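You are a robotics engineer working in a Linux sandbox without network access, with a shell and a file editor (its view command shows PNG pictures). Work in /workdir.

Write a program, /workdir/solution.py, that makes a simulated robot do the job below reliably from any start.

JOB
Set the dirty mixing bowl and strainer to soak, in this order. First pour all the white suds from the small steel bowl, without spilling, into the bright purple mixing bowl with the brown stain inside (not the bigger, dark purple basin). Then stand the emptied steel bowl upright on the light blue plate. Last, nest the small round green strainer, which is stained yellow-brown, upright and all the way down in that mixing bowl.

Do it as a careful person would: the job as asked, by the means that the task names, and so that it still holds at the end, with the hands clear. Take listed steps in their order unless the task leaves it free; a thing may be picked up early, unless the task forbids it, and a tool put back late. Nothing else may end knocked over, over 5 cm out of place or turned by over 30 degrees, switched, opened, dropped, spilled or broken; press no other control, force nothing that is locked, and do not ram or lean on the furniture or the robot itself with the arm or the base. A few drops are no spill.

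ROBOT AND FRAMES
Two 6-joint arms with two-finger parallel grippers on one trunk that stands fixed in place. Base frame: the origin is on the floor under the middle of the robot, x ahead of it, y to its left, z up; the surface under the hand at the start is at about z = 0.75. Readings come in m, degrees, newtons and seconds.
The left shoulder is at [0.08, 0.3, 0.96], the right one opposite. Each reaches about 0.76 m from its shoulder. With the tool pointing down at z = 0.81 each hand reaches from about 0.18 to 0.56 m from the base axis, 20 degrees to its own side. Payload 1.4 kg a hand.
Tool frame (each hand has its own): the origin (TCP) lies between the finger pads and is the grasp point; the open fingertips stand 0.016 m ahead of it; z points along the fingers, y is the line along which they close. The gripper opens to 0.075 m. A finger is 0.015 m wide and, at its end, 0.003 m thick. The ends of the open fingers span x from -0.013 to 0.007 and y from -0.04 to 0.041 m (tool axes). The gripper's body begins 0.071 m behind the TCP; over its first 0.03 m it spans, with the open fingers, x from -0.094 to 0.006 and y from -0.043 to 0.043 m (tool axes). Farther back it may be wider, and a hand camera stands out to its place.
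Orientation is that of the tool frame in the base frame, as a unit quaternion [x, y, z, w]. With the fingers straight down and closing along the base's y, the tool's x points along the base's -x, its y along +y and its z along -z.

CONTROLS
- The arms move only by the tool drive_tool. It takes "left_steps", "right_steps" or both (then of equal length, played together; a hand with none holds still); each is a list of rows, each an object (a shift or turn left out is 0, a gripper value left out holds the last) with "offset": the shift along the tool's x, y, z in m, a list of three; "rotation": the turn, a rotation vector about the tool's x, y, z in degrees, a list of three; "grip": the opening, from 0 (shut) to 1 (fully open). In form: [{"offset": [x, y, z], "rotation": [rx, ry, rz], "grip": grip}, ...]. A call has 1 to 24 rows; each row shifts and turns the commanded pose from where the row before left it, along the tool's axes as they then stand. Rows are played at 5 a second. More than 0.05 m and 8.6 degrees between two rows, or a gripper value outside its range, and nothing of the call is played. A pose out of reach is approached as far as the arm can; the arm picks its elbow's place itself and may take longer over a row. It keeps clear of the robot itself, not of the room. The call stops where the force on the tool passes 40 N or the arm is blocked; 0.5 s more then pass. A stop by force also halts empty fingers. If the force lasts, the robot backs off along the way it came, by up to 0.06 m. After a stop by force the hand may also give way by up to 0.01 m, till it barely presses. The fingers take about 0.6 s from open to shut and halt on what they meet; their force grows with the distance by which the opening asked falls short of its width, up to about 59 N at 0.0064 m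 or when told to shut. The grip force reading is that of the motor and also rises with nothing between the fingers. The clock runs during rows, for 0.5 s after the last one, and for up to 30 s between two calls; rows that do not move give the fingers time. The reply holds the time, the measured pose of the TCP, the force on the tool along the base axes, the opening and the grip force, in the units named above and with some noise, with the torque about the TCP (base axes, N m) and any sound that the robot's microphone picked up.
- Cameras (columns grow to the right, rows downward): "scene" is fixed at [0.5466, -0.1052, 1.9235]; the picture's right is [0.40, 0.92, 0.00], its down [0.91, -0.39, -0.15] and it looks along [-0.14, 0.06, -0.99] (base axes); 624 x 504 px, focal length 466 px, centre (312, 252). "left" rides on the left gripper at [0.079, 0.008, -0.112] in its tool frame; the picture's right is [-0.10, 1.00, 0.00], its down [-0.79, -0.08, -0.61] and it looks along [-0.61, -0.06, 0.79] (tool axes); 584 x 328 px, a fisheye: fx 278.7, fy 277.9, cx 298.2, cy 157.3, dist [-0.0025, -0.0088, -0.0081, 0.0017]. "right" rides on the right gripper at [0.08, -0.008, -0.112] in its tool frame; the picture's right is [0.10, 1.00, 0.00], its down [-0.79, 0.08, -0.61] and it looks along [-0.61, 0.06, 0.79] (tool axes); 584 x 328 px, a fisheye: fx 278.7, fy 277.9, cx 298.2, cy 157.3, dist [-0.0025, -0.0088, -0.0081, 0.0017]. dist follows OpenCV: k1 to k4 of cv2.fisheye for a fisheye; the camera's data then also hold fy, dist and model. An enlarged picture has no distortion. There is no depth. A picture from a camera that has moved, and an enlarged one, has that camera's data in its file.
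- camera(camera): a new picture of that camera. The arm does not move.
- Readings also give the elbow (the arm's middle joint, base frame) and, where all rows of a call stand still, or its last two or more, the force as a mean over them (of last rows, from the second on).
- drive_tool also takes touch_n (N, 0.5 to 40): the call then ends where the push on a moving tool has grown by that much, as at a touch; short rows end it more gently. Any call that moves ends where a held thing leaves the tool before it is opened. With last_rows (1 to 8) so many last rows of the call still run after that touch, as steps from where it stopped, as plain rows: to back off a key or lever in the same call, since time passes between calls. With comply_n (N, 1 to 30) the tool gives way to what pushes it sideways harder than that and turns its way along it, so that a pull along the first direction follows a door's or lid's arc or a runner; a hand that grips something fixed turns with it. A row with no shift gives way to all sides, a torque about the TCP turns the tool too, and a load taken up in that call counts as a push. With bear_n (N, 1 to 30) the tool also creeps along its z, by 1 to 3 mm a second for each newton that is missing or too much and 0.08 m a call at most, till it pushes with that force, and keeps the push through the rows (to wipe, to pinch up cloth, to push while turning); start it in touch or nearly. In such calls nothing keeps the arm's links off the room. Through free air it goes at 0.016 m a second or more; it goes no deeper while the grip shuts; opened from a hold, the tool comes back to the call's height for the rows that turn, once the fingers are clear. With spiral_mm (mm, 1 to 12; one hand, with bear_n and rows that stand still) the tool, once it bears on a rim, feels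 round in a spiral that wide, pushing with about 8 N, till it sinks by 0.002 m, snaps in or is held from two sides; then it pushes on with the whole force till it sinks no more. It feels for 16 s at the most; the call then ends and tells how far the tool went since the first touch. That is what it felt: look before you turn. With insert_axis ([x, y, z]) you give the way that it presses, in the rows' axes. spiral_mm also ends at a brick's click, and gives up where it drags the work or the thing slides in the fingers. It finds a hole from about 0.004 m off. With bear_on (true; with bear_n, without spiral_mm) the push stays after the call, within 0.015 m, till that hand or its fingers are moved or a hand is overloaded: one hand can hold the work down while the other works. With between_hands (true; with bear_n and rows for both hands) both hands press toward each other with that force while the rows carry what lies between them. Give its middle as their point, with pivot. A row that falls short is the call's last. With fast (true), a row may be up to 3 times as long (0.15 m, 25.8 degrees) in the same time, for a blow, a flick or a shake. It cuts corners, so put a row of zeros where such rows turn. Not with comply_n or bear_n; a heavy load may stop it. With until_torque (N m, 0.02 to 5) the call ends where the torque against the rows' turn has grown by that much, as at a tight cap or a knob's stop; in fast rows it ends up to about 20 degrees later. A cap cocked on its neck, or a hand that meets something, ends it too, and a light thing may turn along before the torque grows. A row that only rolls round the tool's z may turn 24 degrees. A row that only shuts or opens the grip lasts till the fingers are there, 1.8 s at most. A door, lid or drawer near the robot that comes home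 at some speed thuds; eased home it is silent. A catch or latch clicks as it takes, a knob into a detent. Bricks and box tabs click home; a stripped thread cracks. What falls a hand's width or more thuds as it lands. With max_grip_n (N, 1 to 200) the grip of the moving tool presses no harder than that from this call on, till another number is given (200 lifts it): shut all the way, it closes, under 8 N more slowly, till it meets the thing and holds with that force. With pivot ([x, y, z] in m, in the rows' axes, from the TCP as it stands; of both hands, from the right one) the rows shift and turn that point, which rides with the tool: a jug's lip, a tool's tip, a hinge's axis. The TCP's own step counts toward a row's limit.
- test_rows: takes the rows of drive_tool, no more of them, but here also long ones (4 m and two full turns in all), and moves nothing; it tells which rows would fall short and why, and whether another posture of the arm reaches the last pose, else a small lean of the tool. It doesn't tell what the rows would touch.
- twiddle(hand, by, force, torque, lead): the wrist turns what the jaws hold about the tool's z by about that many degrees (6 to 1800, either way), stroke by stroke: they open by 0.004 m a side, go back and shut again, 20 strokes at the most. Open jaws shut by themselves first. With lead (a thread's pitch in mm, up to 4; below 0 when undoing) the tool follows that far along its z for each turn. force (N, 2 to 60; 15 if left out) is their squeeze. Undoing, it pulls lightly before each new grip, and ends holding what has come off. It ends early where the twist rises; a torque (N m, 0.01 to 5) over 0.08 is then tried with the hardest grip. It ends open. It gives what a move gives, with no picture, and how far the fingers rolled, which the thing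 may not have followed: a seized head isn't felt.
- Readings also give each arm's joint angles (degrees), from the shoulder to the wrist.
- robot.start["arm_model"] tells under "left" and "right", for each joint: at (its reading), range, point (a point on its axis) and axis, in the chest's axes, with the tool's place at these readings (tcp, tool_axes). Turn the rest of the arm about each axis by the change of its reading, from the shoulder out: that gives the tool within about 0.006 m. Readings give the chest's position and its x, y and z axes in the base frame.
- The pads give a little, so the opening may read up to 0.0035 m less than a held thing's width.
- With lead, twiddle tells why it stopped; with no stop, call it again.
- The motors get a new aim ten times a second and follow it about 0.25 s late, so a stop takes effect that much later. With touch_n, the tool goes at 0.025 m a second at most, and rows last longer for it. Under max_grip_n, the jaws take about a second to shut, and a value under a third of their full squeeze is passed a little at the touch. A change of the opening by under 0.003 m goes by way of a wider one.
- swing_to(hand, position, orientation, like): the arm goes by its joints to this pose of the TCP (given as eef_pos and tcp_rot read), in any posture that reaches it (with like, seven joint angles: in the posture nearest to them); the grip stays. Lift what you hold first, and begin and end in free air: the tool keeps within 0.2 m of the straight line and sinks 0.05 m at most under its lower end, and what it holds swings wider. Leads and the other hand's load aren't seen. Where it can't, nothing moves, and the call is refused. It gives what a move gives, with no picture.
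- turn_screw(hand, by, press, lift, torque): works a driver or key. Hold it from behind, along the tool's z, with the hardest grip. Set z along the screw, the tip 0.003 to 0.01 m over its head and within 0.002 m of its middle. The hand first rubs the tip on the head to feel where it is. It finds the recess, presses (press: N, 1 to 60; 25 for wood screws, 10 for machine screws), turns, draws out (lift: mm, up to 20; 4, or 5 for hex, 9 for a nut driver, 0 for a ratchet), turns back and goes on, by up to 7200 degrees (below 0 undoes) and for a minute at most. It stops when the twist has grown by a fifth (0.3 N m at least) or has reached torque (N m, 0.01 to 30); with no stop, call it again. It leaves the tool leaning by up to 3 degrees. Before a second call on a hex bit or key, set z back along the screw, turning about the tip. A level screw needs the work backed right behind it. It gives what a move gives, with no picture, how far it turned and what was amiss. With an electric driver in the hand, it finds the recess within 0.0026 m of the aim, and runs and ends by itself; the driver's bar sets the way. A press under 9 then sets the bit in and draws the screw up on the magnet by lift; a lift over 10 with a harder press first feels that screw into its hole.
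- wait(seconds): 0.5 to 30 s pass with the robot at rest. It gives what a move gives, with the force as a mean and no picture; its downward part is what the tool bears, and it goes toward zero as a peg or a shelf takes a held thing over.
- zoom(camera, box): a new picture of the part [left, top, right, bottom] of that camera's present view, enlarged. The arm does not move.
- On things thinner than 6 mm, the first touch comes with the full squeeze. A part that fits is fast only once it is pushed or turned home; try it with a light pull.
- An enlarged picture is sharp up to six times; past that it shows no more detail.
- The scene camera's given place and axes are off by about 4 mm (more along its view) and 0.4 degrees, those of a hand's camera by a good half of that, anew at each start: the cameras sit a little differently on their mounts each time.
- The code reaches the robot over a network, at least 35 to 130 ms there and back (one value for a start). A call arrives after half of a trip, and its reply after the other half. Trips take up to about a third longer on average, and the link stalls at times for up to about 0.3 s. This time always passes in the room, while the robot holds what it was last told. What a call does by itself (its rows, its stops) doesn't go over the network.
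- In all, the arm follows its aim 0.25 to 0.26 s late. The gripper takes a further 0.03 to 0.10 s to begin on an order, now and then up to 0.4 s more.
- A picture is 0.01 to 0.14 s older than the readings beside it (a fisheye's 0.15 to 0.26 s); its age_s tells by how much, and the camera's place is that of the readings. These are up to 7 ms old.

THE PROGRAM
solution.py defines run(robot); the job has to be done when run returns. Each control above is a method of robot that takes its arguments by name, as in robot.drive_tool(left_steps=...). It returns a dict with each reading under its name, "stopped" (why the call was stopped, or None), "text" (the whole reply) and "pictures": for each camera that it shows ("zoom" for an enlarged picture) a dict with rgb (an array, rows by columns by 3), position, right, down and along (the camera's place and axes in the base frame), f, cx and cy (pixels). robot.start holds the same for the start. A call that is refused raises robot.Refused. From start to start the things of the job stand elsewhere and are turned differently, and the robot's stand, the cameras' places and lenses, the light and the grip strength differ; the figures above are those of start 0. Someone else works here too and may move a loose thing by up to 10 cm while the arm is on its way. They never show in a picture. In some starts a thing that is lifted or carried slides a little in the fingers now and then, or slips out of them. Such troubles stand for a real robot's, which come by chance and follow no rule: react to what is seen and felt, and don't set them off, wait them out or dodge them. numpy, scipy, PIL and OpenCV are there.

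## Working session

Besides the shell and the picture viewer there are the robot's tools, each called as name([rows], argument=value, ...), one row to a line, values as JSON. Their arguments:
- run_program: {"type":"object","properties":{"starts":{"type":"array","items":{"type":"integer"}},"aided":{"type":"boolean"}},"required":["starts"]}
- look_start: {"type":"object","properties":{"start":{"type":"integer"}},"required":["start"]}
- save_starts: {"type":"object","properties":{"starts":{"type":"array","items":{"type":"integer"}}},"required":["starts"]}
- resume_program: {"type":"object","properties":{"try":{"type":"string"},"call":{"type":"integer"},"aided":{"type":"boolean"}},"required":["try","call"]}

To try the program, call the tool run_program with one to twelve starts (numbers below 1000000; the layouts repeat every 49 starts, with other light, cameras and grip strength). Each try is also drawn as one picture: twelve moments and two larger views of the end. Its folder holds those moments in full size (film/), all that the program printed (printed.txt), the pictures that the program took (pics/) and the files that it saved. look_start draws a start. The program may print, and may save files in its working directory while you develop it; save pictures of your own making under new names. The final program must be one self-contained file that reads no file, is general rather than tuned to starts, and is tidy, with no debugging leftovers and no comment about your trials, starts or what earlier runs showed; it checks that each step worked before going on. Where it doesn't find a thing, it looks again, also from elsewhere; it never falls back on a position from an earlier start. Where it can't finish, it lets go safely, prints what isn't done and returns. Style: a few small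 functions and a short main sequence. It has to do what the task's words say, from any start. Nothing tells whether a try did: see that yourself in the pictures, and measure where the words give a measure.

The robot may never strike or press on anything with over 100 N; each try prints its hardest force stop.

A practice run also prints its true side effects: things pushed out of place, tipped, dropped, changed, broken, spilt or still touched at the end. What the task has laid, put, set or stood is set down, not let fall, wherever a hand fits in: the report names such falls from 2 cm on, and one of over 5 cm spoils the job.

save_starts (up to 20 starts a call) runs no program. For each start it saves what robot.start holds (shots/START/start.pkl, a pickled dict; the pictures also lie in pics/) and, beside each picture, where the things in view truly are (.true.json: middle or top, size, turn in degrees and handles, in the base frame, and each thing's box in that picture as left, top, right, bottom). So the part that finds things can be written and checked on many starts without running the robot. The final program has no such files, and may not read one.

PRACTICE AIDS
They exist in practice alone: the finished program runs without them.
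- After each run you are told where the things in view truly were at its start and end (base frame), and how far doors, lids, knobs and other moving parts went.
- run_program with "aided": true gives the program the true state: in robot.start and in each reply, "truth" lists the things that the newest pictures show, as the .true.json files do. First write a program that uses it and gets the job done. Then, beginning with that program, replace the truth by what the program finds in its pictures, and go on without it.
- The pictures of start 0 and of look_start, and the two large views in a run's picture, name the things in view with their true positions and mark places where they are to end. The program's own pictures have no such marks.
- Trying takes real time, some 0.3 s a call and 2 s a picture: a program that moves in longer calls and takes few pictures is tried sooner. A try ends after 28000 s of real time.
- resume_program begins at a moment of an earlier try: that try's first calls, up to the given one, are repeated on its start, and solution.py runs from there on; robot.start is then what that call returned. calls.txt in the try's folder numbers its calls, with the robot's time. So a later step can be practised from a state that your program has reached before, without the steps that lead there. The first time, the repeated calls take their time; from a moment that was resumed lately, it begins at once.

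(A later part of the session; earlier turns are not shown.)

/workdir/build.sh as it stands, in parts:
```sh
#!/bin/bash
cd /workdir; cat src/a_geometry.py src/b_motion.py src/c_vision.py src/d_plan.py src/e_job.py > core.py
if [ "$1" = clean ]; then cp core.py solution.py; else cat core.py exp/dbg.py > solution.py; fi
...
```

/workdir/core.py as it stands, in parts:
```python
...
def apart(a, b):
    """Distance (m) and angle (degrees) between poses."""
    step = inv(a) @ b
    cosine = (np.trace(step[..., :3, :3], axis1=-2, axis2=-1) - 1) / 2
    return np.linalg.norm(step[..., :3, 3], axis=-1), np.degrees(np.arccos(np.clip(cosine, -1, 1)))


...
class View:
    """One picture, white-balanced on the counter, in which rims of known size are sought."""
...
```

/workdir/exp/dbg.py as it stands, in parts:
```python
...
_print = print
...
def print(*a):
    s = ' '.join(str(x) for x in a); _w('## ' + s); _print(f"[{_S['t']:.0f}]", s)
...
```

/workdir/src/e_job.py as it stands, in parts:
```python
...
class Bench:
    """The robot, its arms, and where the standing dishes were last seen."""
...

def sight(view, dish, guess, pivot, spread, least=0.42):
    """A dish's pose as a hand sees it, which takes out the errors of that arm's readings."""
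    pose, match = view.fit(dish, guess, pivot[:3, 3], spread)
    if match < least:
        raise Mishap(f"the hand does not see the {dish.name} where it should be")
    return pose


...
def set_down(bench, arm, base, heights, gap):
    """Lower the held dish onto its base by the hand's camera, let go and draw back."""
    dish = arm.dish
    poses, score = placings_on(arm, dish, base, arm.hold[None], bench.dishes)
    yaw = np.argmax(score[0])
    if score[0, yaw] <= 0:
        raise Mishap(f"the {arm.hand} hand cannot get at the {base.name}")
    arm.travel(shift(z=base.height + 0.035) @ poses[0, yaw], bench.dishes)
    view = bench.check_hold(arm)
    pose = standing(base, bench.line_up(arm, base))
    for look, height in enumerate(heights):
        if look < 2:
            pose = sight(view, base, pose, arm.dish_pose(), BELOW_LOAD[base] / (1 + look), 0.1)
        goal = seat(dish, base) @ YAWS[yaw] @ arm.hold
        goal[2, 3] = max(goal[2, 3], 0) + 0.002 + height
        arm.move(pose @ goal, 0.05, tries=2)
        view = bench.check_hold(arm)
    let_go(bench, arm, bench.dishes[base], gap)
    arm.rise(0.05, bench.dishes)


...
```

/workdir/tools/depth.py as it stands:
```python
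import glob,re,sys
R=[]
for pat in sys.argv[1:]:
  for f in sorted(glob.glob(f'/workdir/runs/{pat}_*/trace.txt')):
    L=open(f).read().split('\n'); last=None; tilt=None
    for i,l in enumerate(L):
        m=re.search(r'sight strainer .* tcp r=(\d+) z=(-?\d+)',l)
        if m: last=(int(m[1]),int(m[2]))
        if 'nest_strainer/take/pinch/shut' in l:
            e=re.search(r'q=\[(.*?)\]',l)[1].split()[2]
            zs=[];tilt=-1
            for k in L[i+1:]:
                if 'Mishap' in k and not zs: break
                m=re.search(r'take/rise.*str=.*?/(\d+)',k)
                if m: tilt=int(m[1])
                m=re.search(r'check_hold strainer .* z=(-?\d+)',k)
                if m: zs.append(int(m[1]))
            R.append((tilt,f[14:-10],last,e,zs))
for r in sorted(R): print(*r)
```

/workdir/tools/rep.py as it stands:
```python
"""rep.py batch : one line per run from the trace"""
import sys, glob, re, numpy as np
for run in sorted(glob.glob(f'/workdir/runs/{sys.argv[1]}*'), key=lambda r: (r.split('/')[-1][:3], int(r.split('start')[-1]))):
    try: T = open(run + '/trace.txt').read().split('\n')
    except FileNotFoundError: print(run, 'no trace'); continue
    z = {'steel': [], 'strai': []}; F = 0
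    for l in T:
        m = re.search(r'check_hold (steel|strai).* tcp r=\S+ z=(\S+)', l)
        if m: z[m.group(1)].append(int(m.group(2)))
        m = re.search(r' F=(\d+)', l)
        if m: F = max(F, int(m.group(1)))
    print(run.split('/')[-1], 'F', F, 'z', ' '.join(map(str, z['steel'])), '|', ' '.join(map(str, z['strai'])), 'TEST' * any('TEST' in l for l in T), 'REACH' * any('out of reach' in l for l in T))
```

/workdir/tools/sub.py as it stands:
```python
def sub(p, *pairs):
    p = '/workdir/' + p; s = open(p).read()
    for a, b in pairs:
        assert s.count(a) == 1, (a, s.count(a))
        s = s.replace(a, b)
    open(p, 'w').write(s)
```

```bash
cd /workdir && python3 tools/depth.py 028; python3 tools/rep.py 028; for s in 128 177; do echo == $s; grep -n "" runs/028_start$s/trace.txt | awk '$2>108 || $3>108' | grep -v "search mixing\|search plate\|search steel" | grep "nest_strainer/take\|sight strainer\|Mishap\|calibr" | cut -c1-220 | head -40; done
```

```text
19 028_start155 (84, -4) 64 [-4, -2, -3, -3, -2, -1, -2]
22 028_start105 (80, -8) 63 [-9, -14, -12, -12, -12, -12, -12]
22 028_start78 (82, -4) 55 [-14, -15, -16, -17, -16, -15, -16]
26 028_start177 (81, -5) 61 [-13, -14, -14, -13, -14, -14, -14]
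27 028_start128 (77, -3) 64 [-13, -16, -15, -14, -14, -13, -13]
28 028_start132 (80, -4) 62 [-11, -10, -11, -11, -11, -11, -11]
33 028_start110 (79, -3) 45 [-5, -7, -2, -1, -1, -1, -1]
35 028_start127 (81, -3) 56 [-8, -9, -9, -10, -9, -8, -8]
35 028_start257 (79, -8) 36 [-12, -12, -11, -10, -9, -9, -9]
37 028_start159 (82, -3) 43 [-6, -6, -5, -7, -6, -6, -6]
38 028_start61 (82, -4) 46 [-9, -9, -10, -10, -10, -9, -9]
39 028_start208 (82, -4) 50 [-12, -13, -13, -12, -12, -12, -12]
028_start61 F 10 z -15 -16 -15 -15 -15 -15 -15 -15 -15 | -9 -9 -10 -10 -10 -9 -9  
028_start78 F 8 z -10 -10 -8 -7 -3 0 -15 -13 -13 -13 -13 | -14 -15 -16 -17 -16 -15 -16  
028_start105 F 11 z -14 -11 -11 -11 -11 -12 -13 -12 -12 -12 -11 | -9 -14 -12 -12 -12 -12 -12  
028_start110 F 12 z -14 -15 -12 -13 -10 -5 -6 -3 -3 | -5 -7 -2 -1 -1 -1 -1  
028_start127 F 7 z -14 -14 -12 -12 -9 -12 -13 -12 -11 -10 -11 | -8 -9 -9 -10 -9 -8 -8  
028_start128 F 13 z -12 -12 -11 -10 -8 -10 -6 -9 -9 -8 -8 | -13 -16 -15 -14 -14 -13 -13  
028_start132 F 8 z -14 -13 -13 -12 -9 -11 -14 -12 -11 -11 -10 | -11 -10 -11 -11 -11 -11 -11  
028_start155 F 10 z -13 -11 -12 -12 -9 -11 -10 -6 -6 -6 -6 | -4 -2 -3 -3 -2 -1 -2  
028_start159 F 10 z -14 -14 -14 -15 -12 -13 -13 -15 -14 | -6 -6 -5 -7 -6 -6 -6  
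028_start177 F 11 z -12 -10 -10 -10 -7 -8 -8 -9 -9 -8 -7 | -13 -14 -14 -13 -14 -14 -14  
028_start208 F 10 z -15 -15 -14 -14 -13 -11 -10 -11 -11 | -12 -13 -13 -12 -12 -12 -12  
028_start257 F 10 z -16 -16 -15 -15 -13 -13 -13 -13 -13 | -12 -12 -11 -10 -9 -9 -9  
== 128
106: 90  117.5 nest_strainer/take/open r n=2 p=[ 0.266 -0.301  1.074] q=[  0 -59 133  43   0   0] g=0.0452 F=2 lag=[ 1  1 -1]/[0 0 0] 
107: 91  122.8 nest_strainer/take r n=24 p=[ 0.673 -0.064  0.881] q=[  16   52   79   -8   34 -103] g=0.0452 F=5 lag=[ 1  6 -4]/[ 0 -1  1] 
111: 92  122.8     nest_strainer/take/check_unmoved/search strainer 0.90 [0.768 0.03 ]
112: 93  122.8     #30 sight strainer 0.50 d=[ 5.  5. -8.] dn=[ 0. -2.] n=[ 0. -2.] tcp r=141 z=54
113: 93  122.8     calibrated right [ 0.3  0.8 -0.6] n=[-1.  -1.3] dz=-3
114: 94  127.1 nest_strainer/take/pinch/move r n=12 p=[ 0.693 -0.035  0.843] q=[  18   63   69  -12   34 -101] g=0.0452 F=6 lag=[ 2  3 -5]/[0 0 0] 
115: 95  128.2 nest_strainer/take/pinch/move r n=3 p=[ 0.694 -0.037  0.843] q=[  18   63   69  -12   34 -101] g=0.0452 F=7 lag=[ 1  1 -6]/[0 0 0] 
116: 96  128.2     #31 sight strainer 0.40 d=[ 0. -2.  2.] dn=[-0. -1.] n=[-1. -2.] tcp r=106 z=14
117: 96  128.2 ## Mishap: the hand does not see the strainer where it should be
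126:106  141.3 nest_strainer/take/open l n=2 p=[0.266 0.302 1.075] q=[  2 -59 133  43  -2   1] g=0.0445 F=2 lag=[ 1  0 -1]/[0 0 0] 
127:107  146.1 nest_strainer/take l n=21 p=[0.657 0.095 0.891] q=[-12  49  77   3 -11 -81] g=0.0445 F=6 lag=[ 0 -6 -3]/[ 0  0 -1] 
131:108  146.1     nest_strainer/take/check_unmoved/search strainer 0.90 [0.768 0.03 ]
132:109  146.1     #34 sight strainer 0.54 d=[  6. -10.  24.] dn=[-6.  3.] n=[-6.  3.] tcp r=134 z=49
133:109  146.1     calibrated left [3.8 2.3 0.4] n=[-2.8  0.8] dz=-3
134:110  149.8 nest_strainer/take/pinch/move l n=9 p=[0.674 0.07  0.863] q=[-14  56  77 -11 -11 -83] g=0.0445 F=5 lag=[ 0 -5 -5]/[0 0 0] 
135:111  149.8     #35 sight strainer 0.53 d=[-0.  2.  2.] dn=[1. 0.] n=[-2.  1.] tcp r=106 z=16
136:112  152.4 nest_strainer/take/pinch/move l n=9 p=[0.7   0.059 0.846] q=[-14  64  64  -8 -12 -84] g=0.0445 F=8 lag=[-1 -4 -7]/[0 1 0] 
137:113  153.6 nest_strainer/take/pinch/move l n=3 p=[0.7   0.06  0.846] q=[-14  65  62  -4 -11 -84] g=0.0445 F=8 lag=[-1 -2 -9]/[0 1 0] 
138:114  153.6     #36 sight strainer 0.52 d=[-3. -1.  1.] dn=[ 0. -0.] n=[-2.  1.] tcp r=77 z=-3
139:115  155.4 nest_strainer/take/pinch l n=5 p=[0.695 0.061 0.833] q=[-14  65  64  -5 -11 -84] g=0.0445 F=3 lag=[-1 -1 -4]/[0 0 0] 
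140:116  156.7 nest_strainer/take/pinch/shut l n=2 p=[0.695 0.062 0.832] q=[-14  65  64  -5 -11 -84] g=0.0041 F=3 lag=[ 0 -2 -2]/[0 0 0] str=[0.778, 0.038, 0.828]/29 
141:118  158.8 nest_strainer/take/rise l n=7 p=[0.69  0.064 0.852] q=[-14  62  64   1 -11 -84] g=0.0041 F=4 lag=[ 4 -4 23]/[-1 -2  0] str=[0.772, 0.039, 0.843]/27 
143:121  161.8 nest_strainer/take/rise l n=11 p=[0.689 0.065 0.937] q=[-14  55  57  14 -11 -84] g=0.0041 F=3 lag=[ 2 -3 22]/[-1 -2  0] str=[0.772, 0.04, 0.928]/27 
== 177
109: 93  120.6 nest_strainer/take/open r n=2 p=[ 0.268 -0.3    1.075] q=[  0 -58 132  43   0   0] g=0.0455 F=1 lag=[-2  0 -2]/[0 0 0] 
110: 94  126.0 nest_strainer/take r n=24 p=[ 0.677 -0.072  0.876] q=[  15   53   79   -8   34 -103] g=0.0455 F=6 lag=[ 0  4 -2]/[0 0 1] 
114: 95  126.0     nest_strainer/take/check_unmoved/search strainer 0.96 [0.772 0.024]
115: 96  126.0     #30 sight strainer 0.52 d=[-1. 10. -3.] dn=[-0. -1.] n=[-0. -1.] tcp r=142 z=47
116: 96  126.0     calibrated right [ 0.4  0.8 -0.4] n=[-0.7 -1.2] dz=-2
117: 97  130.1 nest_strainer/take/pinch/move r n=11 p=[ 0.691 -0.038  0.845] q=[  18   62   71  -12   34 -101] g=0.0455 F=6 lag=[ 1  3 -4]/[0 0 0] 
118: 98  131.2 nest_strainer/take/pinch/move r n=3 p=[ 0.692 -0.039  0.844] q=[  18   63   70  -12   33 -101] g=0.0455 F=6 lag=[ 0  1 -4]/[0 0 0] 
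119: 99  131.2     #31 sight strainer 0.41 d=[ 0. -2.  1.] dn=[ 1. -0.] n=[-0. -1.] tcp r=106 z=12
120: 99  131.2 ## Mishap: the hand does not see the strainer where it should be
129:109  143.8 nest_strainer/take/open r n=2 p=[ 0.27  -0.302  1.078] q=[ -3 -59 132  42   3  -1] g=0.0455 F=2 lag=[-3  1 -4]/[0 1 0] 
130:110  149.1 nest_strainer/take r n=24 p=[ 0.676 -0.074  0.874] q=[  15   53   79   -9   34 -102] g=0.0455 F=2 lag=[ 1  4 -1]/[ 0 -1  1] 
134:111  149.1     nest_strainer/take/check_unmoved/search strainer 0.96 [0.772 0.024]
135:112  149.1     #34 sight strainer 0.52 d=[-1.  8. -1.] dn=[-1. -1.] n=[-1. -1.] tcp r=142 z=43
136:112  149.1     calibrated right [ 0.4  0.7 -0.3] n=[-0.7 -0.7] dz=-2
137:113  153.1 nest_strainer/take/pinch/move r n=10 p=[ 0.693 -0.04   0.848] q=[  18   62   70  -11   33 -102] g=0.0455 F=6 lag=[ 0  2 -4]/[0 0 0] 
138:114  154.3 nest_strainer/take/pinch/move r n=3 p=[ 0.693 -0.041  0.848] q=[  18   62   70  -11   33 -101] g=0.0455 F=2 lag=[-2  0 -7]/[0 1 0] 
139:115  155.4 nest_strainer/take/pinch/move r n=3 p=[ 0.692 -0.042  0.844] q=[  18   62   71  -12   33 -101] g=0.0455 F=2 lag=[-2  0 -6]/[ 0  1 -1] 
140:116  155.4     #35 sight strainer 0.40 d=[ 0.  4. -1.] dn=[ 0. -1.] n=[-1. -1.] tcp r=111 z=14
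141:116  155.4 ## Mishap: the hand does not see the strainer where it should be
152:129  174.2 nest_strainer/take/open l n=2 p=[0.195 0.461 1.072] q=[ 51 -58 133  42  -1   0] g=0.045 F=1 lag=[-1  0 -3]/[-1  0  1] 
153:130  179.5 nest_strainer/take l n=24 p=[0.657 0.147 0.931] q=[-10  42  75  13   0 -71] g=0.045 F=6 lag=[ 4 -2 -3]/[0 0 0] 
154:131  181.1 nest_strainer/take l n=5 p=[0.663 0.089 0.891] q=[-15  50  70  11   0 -77] g=0.045 F=6 lag=[ 2 -2 -4]/[0 0 0] 
158:132  181.1     nest_strainer/take/check_unmoved/search strainer 0.96 [0.772 0.024]
159:133  181.1     #38 sight strainer 0.59 d=[ 9. -1. 24.] dn=[-6.  4.] n=[-6.  4.] tcp r=129 z=51
160:133  181.1     calibrated left [3.8 2.  1.9] n=[-3.3  0.7] dz=-3
161:134  184.9 nest_strainer/take/pinch/move l n=9 p=[0.686 0.079 0.865] q=[-15  56  72  -4  -2 -78] g=0.045 F=5 lag=[ 1  0 -7]/[0 0 0] 
162:135  186.1 nest_strainer/take/pinch/move l n=3 p=[0.687 0.079 0.865] q=[-15  56  72  -4  -2 -78] g=0.045 F=2 lag=[ -2   2 -10]/[0 0 0] 
163:136  187.3 nest_strainer/take/pinch/move l n=3 p=[0.684 0.08  0.86 ] q=[-15  56  73  -5  -2 -78] g=0.045 F=3 lag=[-1  3 -7]/[0 1 0] 
164:137  187.3     #39 sight strainer 0.55 d=[0. 4. 2.] dn=[ 0. -1.] n=[-3.  0.] tcp r=104 z=14
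165:138  190.1 nest_strainer/take/pinch/move l n=10 p=[0.709 0.076 0.843] q=[-15  64  61  -1  -2 -78] g=0.045 F=8 lag=[ 1  4 -8]/[1 1 0] 
166:139  191.2 nest_strainer/take/pinch/move l n=3 p=[0.712 0.078 0.843] q=[-15  65  59   1  -2 -77] g=0.045 F=9 lag=[ 1  4 -8]/[0 1 0] 
167:140  191.2     #40 sight strainer 0.50 d=[-0.  0. -0.] dn=[ 0. -0.] n=[-3. -0.] tcp r=81 z=-5
168:141  193.0 nest_strainer/take/pinch l n=5 p=[0.709 0.081 0.834] q=[-15  65  60   1  -2 -77] g=0.045 F=4 lag=[ 0  4 -5]/[0 0 0] 
169:142  194.2 nest_strainer/take/pinch/shut l n=2 p=[0.708 0.081 0.83 ] q=[-14  65  61   0  -2 -77] g=0.0027 F=3 lag=[1 3 0]/[0 0 0] str=[0.773, 0.033, 0.824]/28 
170:144  196.2 nest_strainer/take/rise l n=7 p=[0.702 0.083 0.853] q=[-14  62  60   6  -2 -77] g=0.0027 F=3 lag=[ 7  1 21]/[-1 -2  0] str=[0.767, 0.035, 0.843]/26 
172:147  199.3 nest_strainer/take/rise l n=11 p=[0.702 0.083 0.941] q=[-15  57  49  21  -2 -77] g=0.0027 F=3 lag=[ 3  2 19]/[-1 -2  0] str=[0.767, 0.035, 0.929]/26 
```

```bash
cd /workdir && python3 - <<'EOF'
import sys; sys.path.insert(0,'tools')
from sub import sub
sub('src/e_job.py',
("def sight(view, dish, guess, pivot, spread, least=0.42):","def sight(view, dish, guess, pivot, spread, least=0.31):"),
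("    if match < least:\n","    if match < least + 4 * apart(pose, guess)[0]:\n"),
("BELOW_LOAD[base] / (1 + look), 0.1)","BELOW_LOAD[base] / (1 + look), 0.07)"))
EOF
./build.sh; grep -h "sight plate\|sight mixing" runs/01[6]_*/trace.txt runs/02[128]_*/trace.txt | python3 -c "
import sys,re,numpy as np
R={}
for l in sys.stdin:
    m=re.search(r'sight (\w+).*? ([\d.-]+) d=\[(.*?)\]',l); d=np.linalg.norm([float(x) for x in m[3].split()])
    R.setdefault(m[1],[]).append((round(float(m[2])-.004*d,2),float(m[2]),round(d)))
for k,v in R.items(): print(k,len(v),sorted(v)[:12])
"
grep -h "sight steel" runs/01[6]_*/trace.txt runs/02[128]_*/trace.txt | python3 -c "
import sys,re,numpy as np
v=[]
for l in sys.stdin:
    m=re.search(r'sight (\w+).*? ([\d.-]+) d=\[(.*?)\]',l); d=np.linalg.norm([float(x) for x in m[3].split()])
    v.append((round(float(m[2])-.004*d,2),float(m[2]),round(d)))
print(len(v),sorted(v)[:12])
"
cat > exp/fault.py <<'EOF'

# ======== fault injection (practice only)
_FAULTS = @F@
_run1 = run
def run(robot):
    import zlib
    f = _FAULTS[zlib.crc32(robot.start['pictures']['scene']['rgb'].tobytes()) % len(_FAULTS)]
    _print('FAULT', f)
    if f[0] == 'blind':
        s0 = View.search
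        def search(self, dish, spots):
            p, m = s0(self, dish, spots)
            return p, (0 if dish.name == f[1] and not self.close_up else m)
        View.search = search
    if f[0] == 'slip':
        c0 = Bench.check_hold; st = {'n': 0}
        def check_hold(self, arm):
            v = c0(self, arm)
            if arm.dish.name == f[1]:
                st['n'] += 1
                if st['n'] == f[2]:
                    robot.drive_tool(**{arm.hand + '_steps': [{'grip': .4}, {}, {}, {}, {'grip': 0}, {}]}); _print('slipped')
            return v
        Bench.check_hold = check_hold
    _run1(robot)
EOF
cat > tools/fault.sh <<'EOF'
#!/bin/bash
cd /workdir; (cat core.py exp/dbg.py; sed "s/@F@/$1/" exp/fault.py) > solution.py
EOF
chmod +x tools/fault.sh; tools/fault.sh "[('blind','steel bowl'),('blind','strainer'),('blind','plate'),('blind','mixing bowl')]"
```

```text
848 core.py
plate 88 [(np.float64(0.16), 0.29, 31), (np.float64(0.18), 0.21, 7), (np.float64(0.19), 0.2, 2), (np.float64(0.2), 0.2, 1), (np.float64(0.2), 0.21, 3), (np.float64(0.21), 0.22, 2), (np.float64(0.21), 0.25, 9), (np.float64(0.22), 0.22, 1), (np.float64(0.22), 0.23, 2), (np.float64(0.22), 0.27, 13), (np.float64(0.23), 0.24, 1), (np.float64(0.23), 0.24, 3)]
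mixing 88 [(np.float64(0.16), 0.19, 6), (np.float64(0.18), 0.19, 2), (np.float64(0.19), 0.2, 2), (np.float64(0.19), 0.2, 2), (np.float64(0.19), 0.21, 5), (np.float64(0.2), 0.21, 1), (np.float64(0.2), 0.21, 1), (np.float64(0.2), 0.21, 2), (np.float64(0.2), 0.21, 2), (np.float64(0.2), 0.21, 2), (np.float64(0.2), 0.22, 4), (np.float64(0.2), 0.22, 5)]
233 [(np.float64(0.54), 0.55, 4), (np.float64(0.55), 0.56, 1), (np.float64(0.56), 0.57, 1), (np.float64(0.56), 0.57, 3), (np.float64(0.56), 0.58, 5), (np.float64(0.56), 0.58, 5), (np.float64(0.56), 0.58, 5), (np.float64(0.56), 0.58, 5), (np.float64(0.57), 0.59, 5), (np.float64(0.58), 0.58, 1), (np.float64(0.58), 0.59, 1), (np.float64(0.58), 0.59, 2)]
```

run_program(starts=[0,1,3,4,16,41,21,13], aided=true)

```text
start 0: the program ran to its end; ended at 374 s after 290 calls; force stops 0; side effects: none; picture: runs/029_start0/film.png
truly, at the start (base frame, m): sauce bowl middle [0.506, -0.24, 0.773], turned -48.0 degrees; mixing bowl middle [0.459, -0.01, 0.799], turned 101.0 degrees; deep plate middle [0.387, 0.318, 0.765], turned 80.0 degrees; deep strainer middle [0.726, -0.035, 0.792], turned 109.0 degrees; purple bowl top [0.459, -0.01, 0.754], turned 101.0 degrees; rinsing basin middle [0.425, 0.655, 0.803], turned -90.0 degrees
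truly, at the end (base frame, m): sauce bowl middle [0.385, 0.326, 0.777], turned -40.0 degrees; mixing bowl middle [0.461, 0.011, 0.799], turned 90.0 degrees; deep plate middle [0.387, 0.318, 0.765], turned 80.0 degrees; deep strainer middle [0.462, 0.011, 0.797], turned 52.0 degrees; purple bowl top [0.461, 0.011, 0.754], turned 90.0 degrees
FAULT ('blind', 'strainer')
[102] white 0.6916666666666667 stain 0.0
[297] Mishap: the hand does not see the mixing bowl where it should be
[308] Mishap: the hand does not see the mixing bowl where it should be
[315] Mishap: the hand does not see the mixing bowl where it should be
[322] Mishap: the hand does not see the mixing bowl where it should be
[327] Mishap: the hand does not see the mixing bowl where it should be
[349] Mishap: the mixing bowl has been moved
[374] Not done: nest the strainer in the mixing bowl

start 1: the program ran to its end; ended at 274 s after 202 calls; force stops 0; side effects: none; picture: runs/029_start1/film.png
truly, at the start (base frame, m): sauce bowl middle [0.472, -0.248, 0.773], turned 25.0 degrees; mixing bowl middle [0.449, -0.028, 0.799], turned -10.0 degrees; deep plate middle [0.438, 0.346, 0.765], turned -25.0 degrees; deep strainer middle [0.68, 0.08, 0.792], turned -90.0 degrees; purple bowl top [0.449, -0.028, 0.754], turned -10.0 degrees; rinsing basin middle [0.425, 0.655, 0.803], turned -90.0 degrees
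truly, at the end (base frame, m): sauce bowl middle [0.439, 0.345, 0.777], turned 45.0 degrees; mixing bowl middle [0.447, -0.027, 0.799], turned -10.0 degrees; deep plate middle [0.438, 0.346, 0.765], turned -25.0 degrees; deep strainer middle [0.446, -0.026, 0.797], turned -153.0 degrees; purple bowl top [0.447, -0.027, 0.754], turned -10.0 degrees; rinsing basin middle [0.425, 0.655, 0.803], turned -90.0 degrees
FAULT ('blind', 'mixing bowl')
[114] white 0.575 stain 0.4166666666666667
[215] Mishap: the hand does not see the mixing bowl where it should be
[274] Done.

start 3: the program ran to its end; ended at 240 s after 174 calls; force stops 0; side effects: none; picture: runs/029_start3/film.png
truly, at the start (base frame, m): sauce bowl middle [0.433, -0.281, 0.773], turned -154.0 degrees; mixing bowl middle [0.446, -0.07, 0.799], turned -92.0 degrees; deep plate middle [0.409, 0.237, 0.765], turned 22.0 degrees; deep strainer middle [0.716, -0.029, 0.792], turned -53.0 degrees; purple bowl top [0.446, -0.07, 0.754], turned -92.0 degrees; rinsing basin middle [0.425, 0.605, 0.803], turned -90.0 degrees
truly, at the end (base frame, m): sauce bowl middle [0.409, 0.237, 0.777], turned 126.0 degrees; mixing bowl middle [0.444, -0.069, 0.799], turned -92.0 degrees; deep plate middle [0.409, 0.237, 0.765], turned 23.0 degrees; deep strainer middle [0.444, -0.069, 0.796], turned -88.0 degrees; purple bowl top [0.444, -0.069, 0.754], turned -92.0 degrees; rinsing basin middle [0.425, 0.605, 0.803], turned -90.0 degrees
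FAULT ('blind', 'steel bowl')
[107] white 1.0 stain 0.0
[240] Done.

start 4: the program ran to its end; ended at 479 s after 357 calls; force stops 0; side effects: none; picture: runs/029_start4/film.png
truly, at the start (base frame, m): sauce bowl middle [0.406, -0.268, 0.773], turned -111.0 degrees; mixing bowl middle [0.452, -0.036, 0.799], turned 168.0 degrees; deep plate middle [0.393, 0.319, 0.765], turned -171.0 degrees; deep strainer middle [0.7, 0.0, 0.792], turned -95.0 degrees; purple bowl top [0.452, -0.036, 0.754], turned 168.0 degrees; rinsing basin middle [0.425, 0.655, 0.803], turned -90.0 degrees
truly, at the end (base frame, m): sauce bowl middle [0.391, 0.319, 0.777], turned -174.0 degrees; mixing bowl middle [0.464, -0.026, 0.799], turned -177.0 degrees; deep plate middle [0.393, 0.319, 0.765], turned -171.0 degrees; deep strainer middle [0.464, -0.027, 0.796], turned -87.0 degrees; purple bowl top [0.464, -0.026, 0.754], turned -177.0 degrees
FAULT ('blind', 'strainer')
[96] white 0.775 stain 0.0
[172] Mishap: the hand does not see the strainer where it should be
[217] Mishap: the hand does not see the strainer where it should be
[265] Mishap: the strainer is farther off than it seemed
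[346] Mishap: the hand does not see the mixing bowl where it should be
[459] Mishap: the mixing bowl has been moved
[463] Mishap: the mixing bowl has been moved
[479] Not done: nest the strainer in the mixing bowl

start 16: the program ran to its end; ended at 385 s after 261 calls; force stops 0; side effects: none; picture: runs/029_start16/film.png
truly, at the start (base frame, m): sauce bowl middle [0.438, 0.021, 0.773], turned -45.0 degrees; mixing bowl middle [0.293, 0.254, 0.799], turned -47.0 degrees; deep plate middle [0.058, 0.512, 0.765], turned 179.0 degrees; deep strainer middle [0.503, 0.465, 0.792], turned 146.0 degrees; purple bowl top [0.293, 0.254, 0.754], turned -47.0 degrees; scouring pad middle [0.636, 0.643, 0.761]
truly, at the end (base frame, m): sauce bowl middle [0.052, 0.508, 0.777], turned 45.0 degrees; mixing bowl middle [0.291, 0.251, 0.799], turned -48.0 degrees; deep plate middle [0.058, 0.512, 0.765], turned 178.0 degrees; deep strainer middle [0.291, 0.252, 0.797], turned 77.0 degrees; purple bowl top [0.291, 0.251, 0.754], turned -48.0 degrees
FAULT ('blind', 'mixing bowl')
[99] white 0.9416666666666667 stain 0.041666666666666664
[199] Mishap: no hand can get at the strainer
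[231] Mishap: no hand can get at the strainer
[264] Mishap: no hand can get at the strainer
[299] Mishap: no hand can get at the strainer
[332] Mishap: no hand can get at the strainer
[358] Mishap: no hand can get at the strainer
[385] Not done: nest the strainer in the mixing bowl

start 41: the program ran to its end; ended at 234 s after 174 calls; force stops 0; side effects: none; picture: runs/029_start41/film.png
truly, at the start (base frame, m): sauce bowl middle [0.135, -0.476, 0.774], turned -122.0 degrees; mixing bowl middle [0.292, -0.292, 0.799], turned 144.0 degrees; deep plate middle [0.522, -0.088, 0.765], turned -33.0 degrees; deep strainer middle [0.573, -0.389, 0.792], turned -135.0 degrees; purple bowl top [0.292, -0.292, 0.754], turned 144.0 degrees
truly, at the end (base frame, m): sauce bowl middle [0.52, -0.091, 0.777], turned -175.0 degrees; mixing bowl middle [0.291, -0.291, 0.799], turned 144.0 degrees; deep plate middle [0.522, -0.088, 0.765], turned -33.0 degrees; deep strainer middle [0.292, -0.291, 0.796], turned -58.0 degrees; purple bowl top [0.291, -0.291, 0.754], turned 144.0 degrees
FAULT ('blind', 'plate')
[86] white 0.6 stain 0.0
[175] Mishap: the hand does not see the strainer where it should be
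[234] Done.

start 21: the program ran to its end; ended at 559 s after 407 calls; force stops 0; side effects: purple bowl was pushed out of place; picture: runs/029_start21/film.png
truly, at the start (base frame, m): sauce bowl middle [0.378, -0.295, 0.773], turned -46.0 degrees; mixing bowl middle [0.453, -0.035, 0.799], turned 96.0 degrees; deep plate middle [0.5, 0.25, 0.765], turned -90.0 degrees; deep strainer middle [0.68, 0.08, 0.792], turned -90.0 degrees; purple bowl top [0.453, -0.035, 0.754], turned 96.0 degrees; rinsing basin middle [0.425, 0.655, 0.803], turned -90.0 degrees
truly, at the end (base frame, m): sauce bowl middle [0.501, 0.26, 0.777], turned -106.0 degrees; mixing bowl middle [0.458, -0.047, 0.799], turned 66.0 degrees; deep plate middle [0.5, 0.25, 0.765], turned -90.0 degrees; deep strainer middle [0.457, -0.047, 0.796], turned 178.0 degrees; purple bowl top [0.458, -0.047, 0.754], turned 66.0 degrees
FAULT ('blind', 'mixing bowl')
[116] white 0.7833333333333333 stain 0.21666666666666667
[214] Mishap: the hand does not see the mixing bowl where it should be
[334] Mishap: the hand does not see the mixing bowl where it should be
[373] Mishap: the mixing bowl is not to be seen
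[377] Mishap: the hand does not see the mixing bowl where it should be
[416] Mishap: the mixing bowl is not to be seen
[421] Mishap: the hand does not see the mixing bowl where it should be
[460] Mishap: the mixing bowl is not to be seen
[464] Mishap: the hand does not see the mixing bowl where it should be
[498] Mishap: the mixing bowl is not to be seen
[504] Mishap: the hand does not see the mixing bowl where it should be
[538] Mishap: the mixing bowl is not to be seen
[559] Not done: nest the strainer in the mixing bowl

start 13: the program ran to its end; ended at 338 s after 259 calls; force stops 0; side effects: purple bowl was pushed out of place; picture: runs/029_start13/film.png
truly, at the start (base frame, m): sauce bowl middle [0.39, -0.273, 0.773], turned -154.0 degrees; mixing bowl middle [0.443, -0.044, 0.799], turned -3.0 degrees; deep plate middle [0.48, 0.243, 0.765], turned 156.0 degrees; deep strainer middle [0.714, -0.104, 0.792], turned -58.0 degrees; purple bowl top [0.443, -0.044, 0.754], turned -3.0 degrees; rinsing basin middle [0.425, 0.605, 0.803], turned -90.0 degrees
truly, at the end (base frame, m): sauce bowl middle [0.481, 0.251, 0.777], turned -131.0 degrees; mixing bowl middle [0.455, -0.053, 0.799], turned -38.0 degrees; deep plate middle [0.48, 0.243, 0.765], turned 156.0 degrees; deep strainer middle [0.456, -0.053, 0.797], turned -92.0 degrees; purple bowl top [0.455, -0.053, 0.754], turned -38.0 degrees; rinsing basin middle [0.425, 0.605, 0.803], turned -90.0 degrees
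FAULT ('blind', 'strainer')
[88] white 1.0 stain 0.0
[279] Mishap: the hand does not see the mixing bowl where it should be
[292] Mishap: the hand does not see the mixing bowl where it should be
[299] Mishap: the mixing bowl has been moved
[307] Mishap: the mixing bowl has been moved
[311] Mishap: the mixing bowl has been moved
[320] Mishap: the mixing bowl has been moved
[338] Not done: nest the strainer in the mixing bowl
```

```bash
cd /workdir && ls && cat build.sh && cat src/e_job.py
```

```text
build.sh
core.py
core_v2.py
exp
pics
runs
shots
solution.py
src
src_v1
src_v2
src_v3
start0
tools
view
#!/bin/bash
cd /workdir; cat src/a_geometry.py src/b_motion.py src/c_vision.py src/d_plan.py src/e_job.py > core.py
if [ "$1" = clean ]; then cp core.py solution.py; else cat core.py exp/dbg.py > solution.py; fi
python3 -c "import ast;ast.parse(open('solution.py').read())" && wc -l core.py


# ---------------------------------------------------------------- keeping track of the counter

SPOTS = np.mgrid[-0.1:0.95:0.006, -0.7:0.7:0.006].reshape(2, -1).T
CLEAR_MATCH = {STEEL: 0.5, MIXING: 0.35, PLATE: 0.33, STRAINER: 0.4}
FIRST_SIGHT = np.array([0.012, 0.012, 0.008, 3.5, 3.5])
NEXT_SIGHT = np.array([0.005, 0.005, 0.004, 1.5, 1.5])
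FROM_ABOVE = np.array([0.012, 0.012, 0.002, 1.5, 1.5])
BELOW_LOAD = {PLATE: np.array([0.008, 0.008, 0.008, 3.5, 3.5]), MIXING: np.array([0.005, 0.005, 0.003, 1.2, 1.2])}
SLIDE = np.array([0.003, 0.006, 0.005, 6, 4])


class Bench:
    """The robot, its arms, and where the standing dishes were last seen."""

    def __init__(self, robot):
        self.robot = robot
        self.arms = [Arm(robot, hand) for hand in SIDE]
        self.dishes, self.taken_from = {}, {}
        self.emptied, self.misses = False, 0
        self.note(View(robot.start["pictures"]["scene"]), self.loose())

    def view(self, arm=None):
        """A new view from an arm's hand, or else from above."""
        camera, correction = (arm.hand, arm.pose @ inv(arm.reading)) if arm else ("scene", np.eye(4))
        return View(self.robot.camera(camera=camera)["pictures"][camera], correction)

    def holder(self, dish):
        return next((arm for arm in self.arms if arm.dish is dish), None)

    def loose(self):
        return [dish for dish in (STEEL, MIXING, PLATE, STRAINER) if not self.holder(dish)]

    def note(self, view, dishes):
        """Note where the dishes stand in a view; return those that it does not show."""
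        unseen = []
        for dish in dishes:
            pose, match = view.search(dish, SPOTS)
            if match > CLEAR_MATCH[dish]:
                self.dishes[dish] = pose[:2, 3]
            elif not self.still_there(view, dish):
                unseen.append(dish)
        return unseen

    def still_there(self, view, dish):
        """For a dish that the robot leaves standing, a part of its rim in the same place is enough."""
        return (dish in (MIXING, PLATE) and dish in self.dishes
                and view.rim_match(dish, standing(dish, self.dishes[dish])[None], 1.5)[0] > 0.17)

    def park(self, arm, swivel=0):
        """Fold an empty arm back, out of the scene camera's way."""
        goal = arm.linkage.tool_pose([swivel * SIDE[arm.hand], -58, 133, 43, 0, 0])
        if not arm.dish and apart(arm.pose, goal)[0] > 0.03:
            arm.travel(goal, self.dishes)

    def swing_aside(self, arm):
        """Swing an arm a little outward about its shoulder, which keeps its load level."""
        if arm.dish:
            axis = arm.linkage.shoulder
            angle = np.degrees(0.13 / np.linalg.norm((arm.pose - axis)[:2, 3])) * SIDE[arm.hand]
            arm.follow(axis @ turn(Z, np.linspace(0, angle, 6)) @ inv(axis) @ arm.pose, 0.1)

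    def survey(self, *needed):
        """Find the needed dishes and any unknown one: from above with the arms aside, else by the hands."""
        needed = [dish for dish in self.loose() if dish in needed or dish not in self.dishes]
        for look, swivel in enumerate(np.roll([0, 50, 100], -(self.misses // 2))):
            for arm in self.arms:
                self.park(arm, swivel)
                if look:
                    self.swing_aside(arm)
            view = self.view()
            needed = [dish for dish in self.note(view, self.loose()) if dish in needed]
            if not needed:
                return view
        for arm in [arm for arm in self.arms if not arm.dish]:
            for swivel in (60, 20, -20, -60):
                arm.travel(arm.linkage.tool_pose([swivel * SIDE[arm.hand], -10, 105, 80, 0, 0]), self.dishes)
                needed = self.note(self.view(arm), needed)
                if not needed:
                    break
            self.park(arm)
            if not needed:
                return view
        raise Mishap(f"the {needed[0].name} is not to be seen")

    def check_unmoved(self):
        """Look from above, and complain if a dish is no longer where the plan took it to be."""
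        before, view = dict(self.dishes), self.view()
        self.note(view, self.loose())
        for dish, place in before.items():
            if np.linalg.norm(self.dishes[dish] - place) > 0.02:
                raise Mishap(f"the {dish.name} has been moved")
        return view

    def line_up(self, arm, base):
        """Where the arm's readings must put its load to have it over a dish, as seen from above."""
        held = arm.dish_pose()
        seen, match = self.check_unmoved().fit(arm.dish, held, held[:3, 3], FROM_ABOVE)
        return self.dishes[base] + ((held - seen)[:2, 3] if match > 0.5 else 0)

    def check_hold(self, arm):
        """Measure anew how the dish lies in the fingers; return the view."""
        view = self.view(arm)
        pose, match = view.fit(arm.dish, arm.dish_pose(), arm.pose[:3, 3], SLIDE)
        if match > 0.35:
            hold = inv(pose) @ arm.pose
            arm.hold = turn(Z, -np.degrees(np.arctan2(hold[1, 3], hold[0, 3]))) @ hold
        return view


# ---------------------------------------------------------------- handling a dish

def sight(view, dish, guess, pivot, spread, least=0.31):
    """A dish's pose as a hand sees it, which takes out the errors of that arm's readings."""
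    pose, match = view.fit(dish, guess, pivot[:3, 3], spread)
    if match < least + 4 * apart(pose, guess)[0]:
        raise Mishap(f"the hand does not see the {dish.name} where it should be")
    return pose


def pinch(bench, arm, dish, pose, grasp, hold):
    """From in front of a dish, steer the open fingers onto its wall by the hand's camera and shut them."""
    for back in (0.035, 0, 0, 0):
        goal = pose @ grasp
        if arm.linkage.arm_room(goal) < 0.5:
            goal[:3, :3] = arm.pose[:3, :3]
        if apart(arm.pose, goal)[0] < 0.004:
            break
        arm.move(goal @ shift(z=-back))
        pose = sight(bench.view(arm), dish, pose, arm.pose, NEXT_SIGHT)
    if apart(arm.pose, pose @ grasp)[0] > 0.008:
        raise Mishap(f"the fingers did not get to the {dish.name}")
    arm.follow([arm.pose @ hooking(grasp, hold)], 0.02)
    arm.shut(dish, hold)


def take(bench, dish, purpose, tips=(0, 10, 20, 25, 30, 35, 40)):
    """Have a dish in hand, lifted above the others; return the arm that holds it."""
    if bench.holder(dish):
        return bench.holder(dish)
    if dish not in bench.dishes:
        bench.survey(dish)
    pose = standing(dish, bench.dishes[dish])
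    options = grasps(bench.arms, dish, bench.dishes, purpose, np.array(tips))
    for arm, hold, grasp in options[10 * (bench.misses // 2):] or options:
        path = arm.routes(shift(z=0.02) @ pose @ grasp @ shift(z=-0.06), bench.dishes)[0]
        if arm.reaches([*path[::2], pose @ grasp]):
            break
    else:
        raise Mishap(f"no hand can get at the {dish.name}")
    arm.open(OPENING)
    arm.follow(path)
    bench.check_unmoved()
    pose = arm.calibrate(sight(bench.view(arm), dish, pose, arm.pose, FIRST_SIGHT), pose)
    if arm.linkage.spare_reach(pose @ grasp) < 0.015 - 0.003 * bench.misses:
        raise Mishap(f"the {dish.name} is farther off than it seemed")
    pinch(bench, arm, dish, pose, grasp, hold)
    bench.taken_from[dish] = bench.dishes.pop(dish)
    for height in (0.045, 0.085):
        arm.rise(height, bench.dishes)
        bench.check_hold(arm)
    return arm


def hand_over(bench, giver, taker):
    """Pass the steel bowl from one hand to the other."""
    bowl, hold = meeting(giver, taker, bench.dishes)
    giver.travel(bowl @ giver.hold, bench.dishes)
    bench.check_hold(giver)
    bowl, grasp = giver.dish_pose(), turn(Z, 180) @ hold
    taker.open(0.04)
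    taker.travel(bowl @ grasp @ shift(z=-0.075), bench.dishes)
    pinch(bench, taker, STEEL, sight(bench.view(taker), STEEL, bowl, taker.pose, FIRST_SIGHT), grasp, hold)
    giver.open(0.03)
    giver.follow([giver.pose @ shift(z=-0.07)], 0.08)
    bench.park(giver)
    bench.check_hold(taker)


def let_go(bench, arm, place, gap):
    """Open the fingers to the gap that there is room for, and wider while drawing them out."""
    bench.dishes[arm.dish] = place
    arm.open(gap)
    out = np.linspace(0, 1, 9)
    rows = arm.rows_through(shift(z=0.015 * out) @ arm.pose @ shift(z=-0.035 * out))
    gaps = np.interp(out[1:], [0.5, 1], [gap, 0.025])
    arm.drive([{**row, "grip": wider / 0.075} for row, wider in zip(rows, gaps)] + [{}])


def set_down(bench, arm, base, heights, gap):
    """Lower the held dish onto its base by the hand's camera, let go and draw back."""
    dish = arm.dish
    poses, score = placings_on(arm, dish, base, arm.hold[None], bench.dishes)
    yaw = np.argmax(score[0])
    if score[0, yaw] <= 0:
        raise Mishap(f"the {arm.hand} hand cannot get at the {base.name}")
    arm.travel(shift(z=base.height + 0.035) @ poses[0, yaw], bench.dishes)
    view = bench.check_hold(arm)
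    pose = standing(base, bench.line_up(arm, base))
    for look, height in enumerate(heights):
        if look < 2:
            pose = sight(view, base, pose, arm.dish_pose(), BELOW_LOAD[base] / (1 + look), 0.07)
        goal = seat(dish, base) @ YAWS[yaw] @ arm.hold
        goal[2, 3] = max(goal[2, 3], 0) + 0.002 + height
        arm.move(pose @ goal, 0.05, tries=2)
        view = bench.check_hold(arm)
    let_go(bench, arm, bench.dishes[base], gap)
    arm.rise(0.05, bench.dishes)


def put_back(bench, arm):
    """Set the held dish down on the counter where it was taken from."""
    place = bench.taken_from[arm.dish]
    poses, score = placings(arm, standing(arm.dish, place), arm.hold[None], bench.dishes, 0.12)
    goal = poses[0, np.argmax(score[0])]
    arm.follow_one_of(arm.routes(shift(z=0.12) @ goal, bench.dishes, level=True), 0.1, 30)
    arm.move(goal, tries=2)
    let_go(bench, arm, place, 0.025)
    arm.rise(0.05, bench.dishes)


def back_off(bench):
    """After a mishap: draw empty hands back from the dishes, and hold loads upright and high."""
    for arm in sorted(bench.arms, key=lambda arm: bool(arm.dish)):
        if arm.dish:
            height = COUNTER + MIXING.height + arm.dish.height + 0.03 - arm.pose[2, 3]
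            if height > 0.01:
                arm.rise(height, bench.dishes)
            arm.follow([levelled(arm.pose, arm.hold)], 0.08, 25)
        elif arm.pose[2, 3] < 1.03:
            arm.open(max(arm.gap, 0.02))
            arm.follow_one_of([[arm.pose @ shift(z=-back)] for back in (0.05, 0.025, 0)], 0.08)
            arm.rise(0.04, bench.dishes)


# ---------------------------------------------------------------- the job

def bring_to_pour(bench, arm, place):
    """Carry the steel bowl, level, to where it can be tipped over `place`; return the tool's path for that."""
    paths, (score,) = pours(arm, arm.hold[None], {**bench.dishes, MIXING: place}, POUR_TILTS)
    paths = paths @ arm.hold
    score -= 0.001 * apart(arm.pose, paths[:, 0])[1]
    ways = np.argsort(-score)[:12]
    carries = [arm.routes(paths[way, 0], bench.dishes, level=True) for way in ways]
    free = [arm.room_along(carry[0], bench.dishes).min() for carry in carries]
    best = np.argmax(np.minimum(score[ways], free) + score[ways])
    arm.follow_one_of(carries[best], 0.1, 30)
    bench.check_hold(arm)
    return paths[ways[best]]


def pour_suds(bench):
    bench.survey(STEEL, MIXING)
    arm = take(bench, STEEL, lambda arm, holds: pours(arm, holds, bench.dishes, POUR_TILTS[::4])[1].max(-1), [0])
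    bring_to_pour(bench, arm, bench.dishes[MIXING])
    path = bring_to_pour(bench, arm, bench.line_up(arm, MIXING))
    bench.check_unmoved()
    arm.follow(path[:11], 0.06, 14)
    arm.follow(path[11:], 0.06, 18)
    arm.read(bench.robot.wait(seconds=2))
    bench.check_hold(arm)
    bench.emptied = arm.dish_pose()[2, 2] < np.cos(np.radians(88))
    arm.follow(path[-2::-1])


def suds_are_poured(bench):
    """The steel bowl was tipped right over, and from above white covers the mixing bowl's stain."""
    for _ in range(3 if bench.emptied else 0):
        view = bench.survey(MIXING)
        floor = carried(shift(*bench.dishes[MIXING], COUNTER + 0.015), np.vstack([RING * 0.02, RING * 0.04]))
        saturation, value = view.sample(np.dstack([view.saturation, view.value]), *view.pixels(floor)).T
        white, stain = np.mean((saturation < 0.2) & (value > 0.6)), np.mean((saturation > 0.25) & (value > 0.3))
        print('white', white, 'stain', stain)
        if white > max(stain, 0.15):
            return True
        for arm in bench.arms:
            bench.swing_aside(arm)
    return False


def stand_on_plate(bench):
    def placing(arm, holds):
        return placings_on(arm, STEEL, PLATE, holds, bench.dishes)[1].max(-1)

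    arm = take(bench, STEEL, lambda arm, holds: np.maximum(placing(arm, holds), 0.5))
    other = next(other for other in bench.arms if other is not arm)
    if placing(arm, arm.hold[None])[0] < min(0.95, placing(other, holds_for(STEEL, other)[0]).max() - 0.03):
        hand_over(bench, arm, other)
        arm = other
    set_down(bench, arm, PLATE, (0.03, 0.012, 0), 0.025)


def nest_strainer(bench):
    arm = take(bench, STRAINER, lambda arm, holds: placings_on(arm, STRAINER, MIXING, holds, bench.dishes)[1].max(-1))
    set_down(bench, arm, MIXING, (0.07, 0.025, 0.01, 0), 0.008)


def rests_on(bench, dish, base, within):
    """With the hands clear, the dish shows a level, round rim over the middle of its base."""
    bench.survey(dish, base)
    return not bench.holder(dish) and np.linalg.norm(bench.dishes[dish] - bench.dishes[base]) < within


STEPS = [
    ("pour the suds into the mixing bowl", pour_suds, suds_are_poured),
    ("stand the steel bowl on the plate", stand_on_plate, lambda bench: rests_on(bench, STEEL, PLATE, 0.028)),
    ("nest the strainer in the mixing bowl", nest_strainer, lambda bench: rests_on(bench, STRAINER, MIXING, 0.012)),
]


def attempt(bench, action, *arguments):
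    """What the action returns, or False after a mishap."""
    try:
        return action(bench, *arguments)
    except (Mishap, bench.robot.Refused) as mishap:
        print(f"Mishap: {mishap}")
        if action is not back_off:
            attempt(bench, back_off)
        return False


def accomplish(bench, step, is_done):
    for bench.misses in range(7):
        if attempt(bench, is_done):
            return True
        attempt(bench, step)
    return attempt(bench, is_done)


def run(robot):
    bench = Bench(robot)
    for arm in bench.arms:
        attempt(bench, lambda bench: arm.rise(0.05, bench.dishes))
    for index, (_, step, is_done) in enumerate(STEPS):
        if not accomplish(bench, step, is_done):
            for arm in bench.arms:
                if arm.dish:
                    attempt(bench, put_back, arm)
            print("Not done:", "; ".join(name for name, _, _ in STEPS[index:]))
            return
    print("Done.")
```

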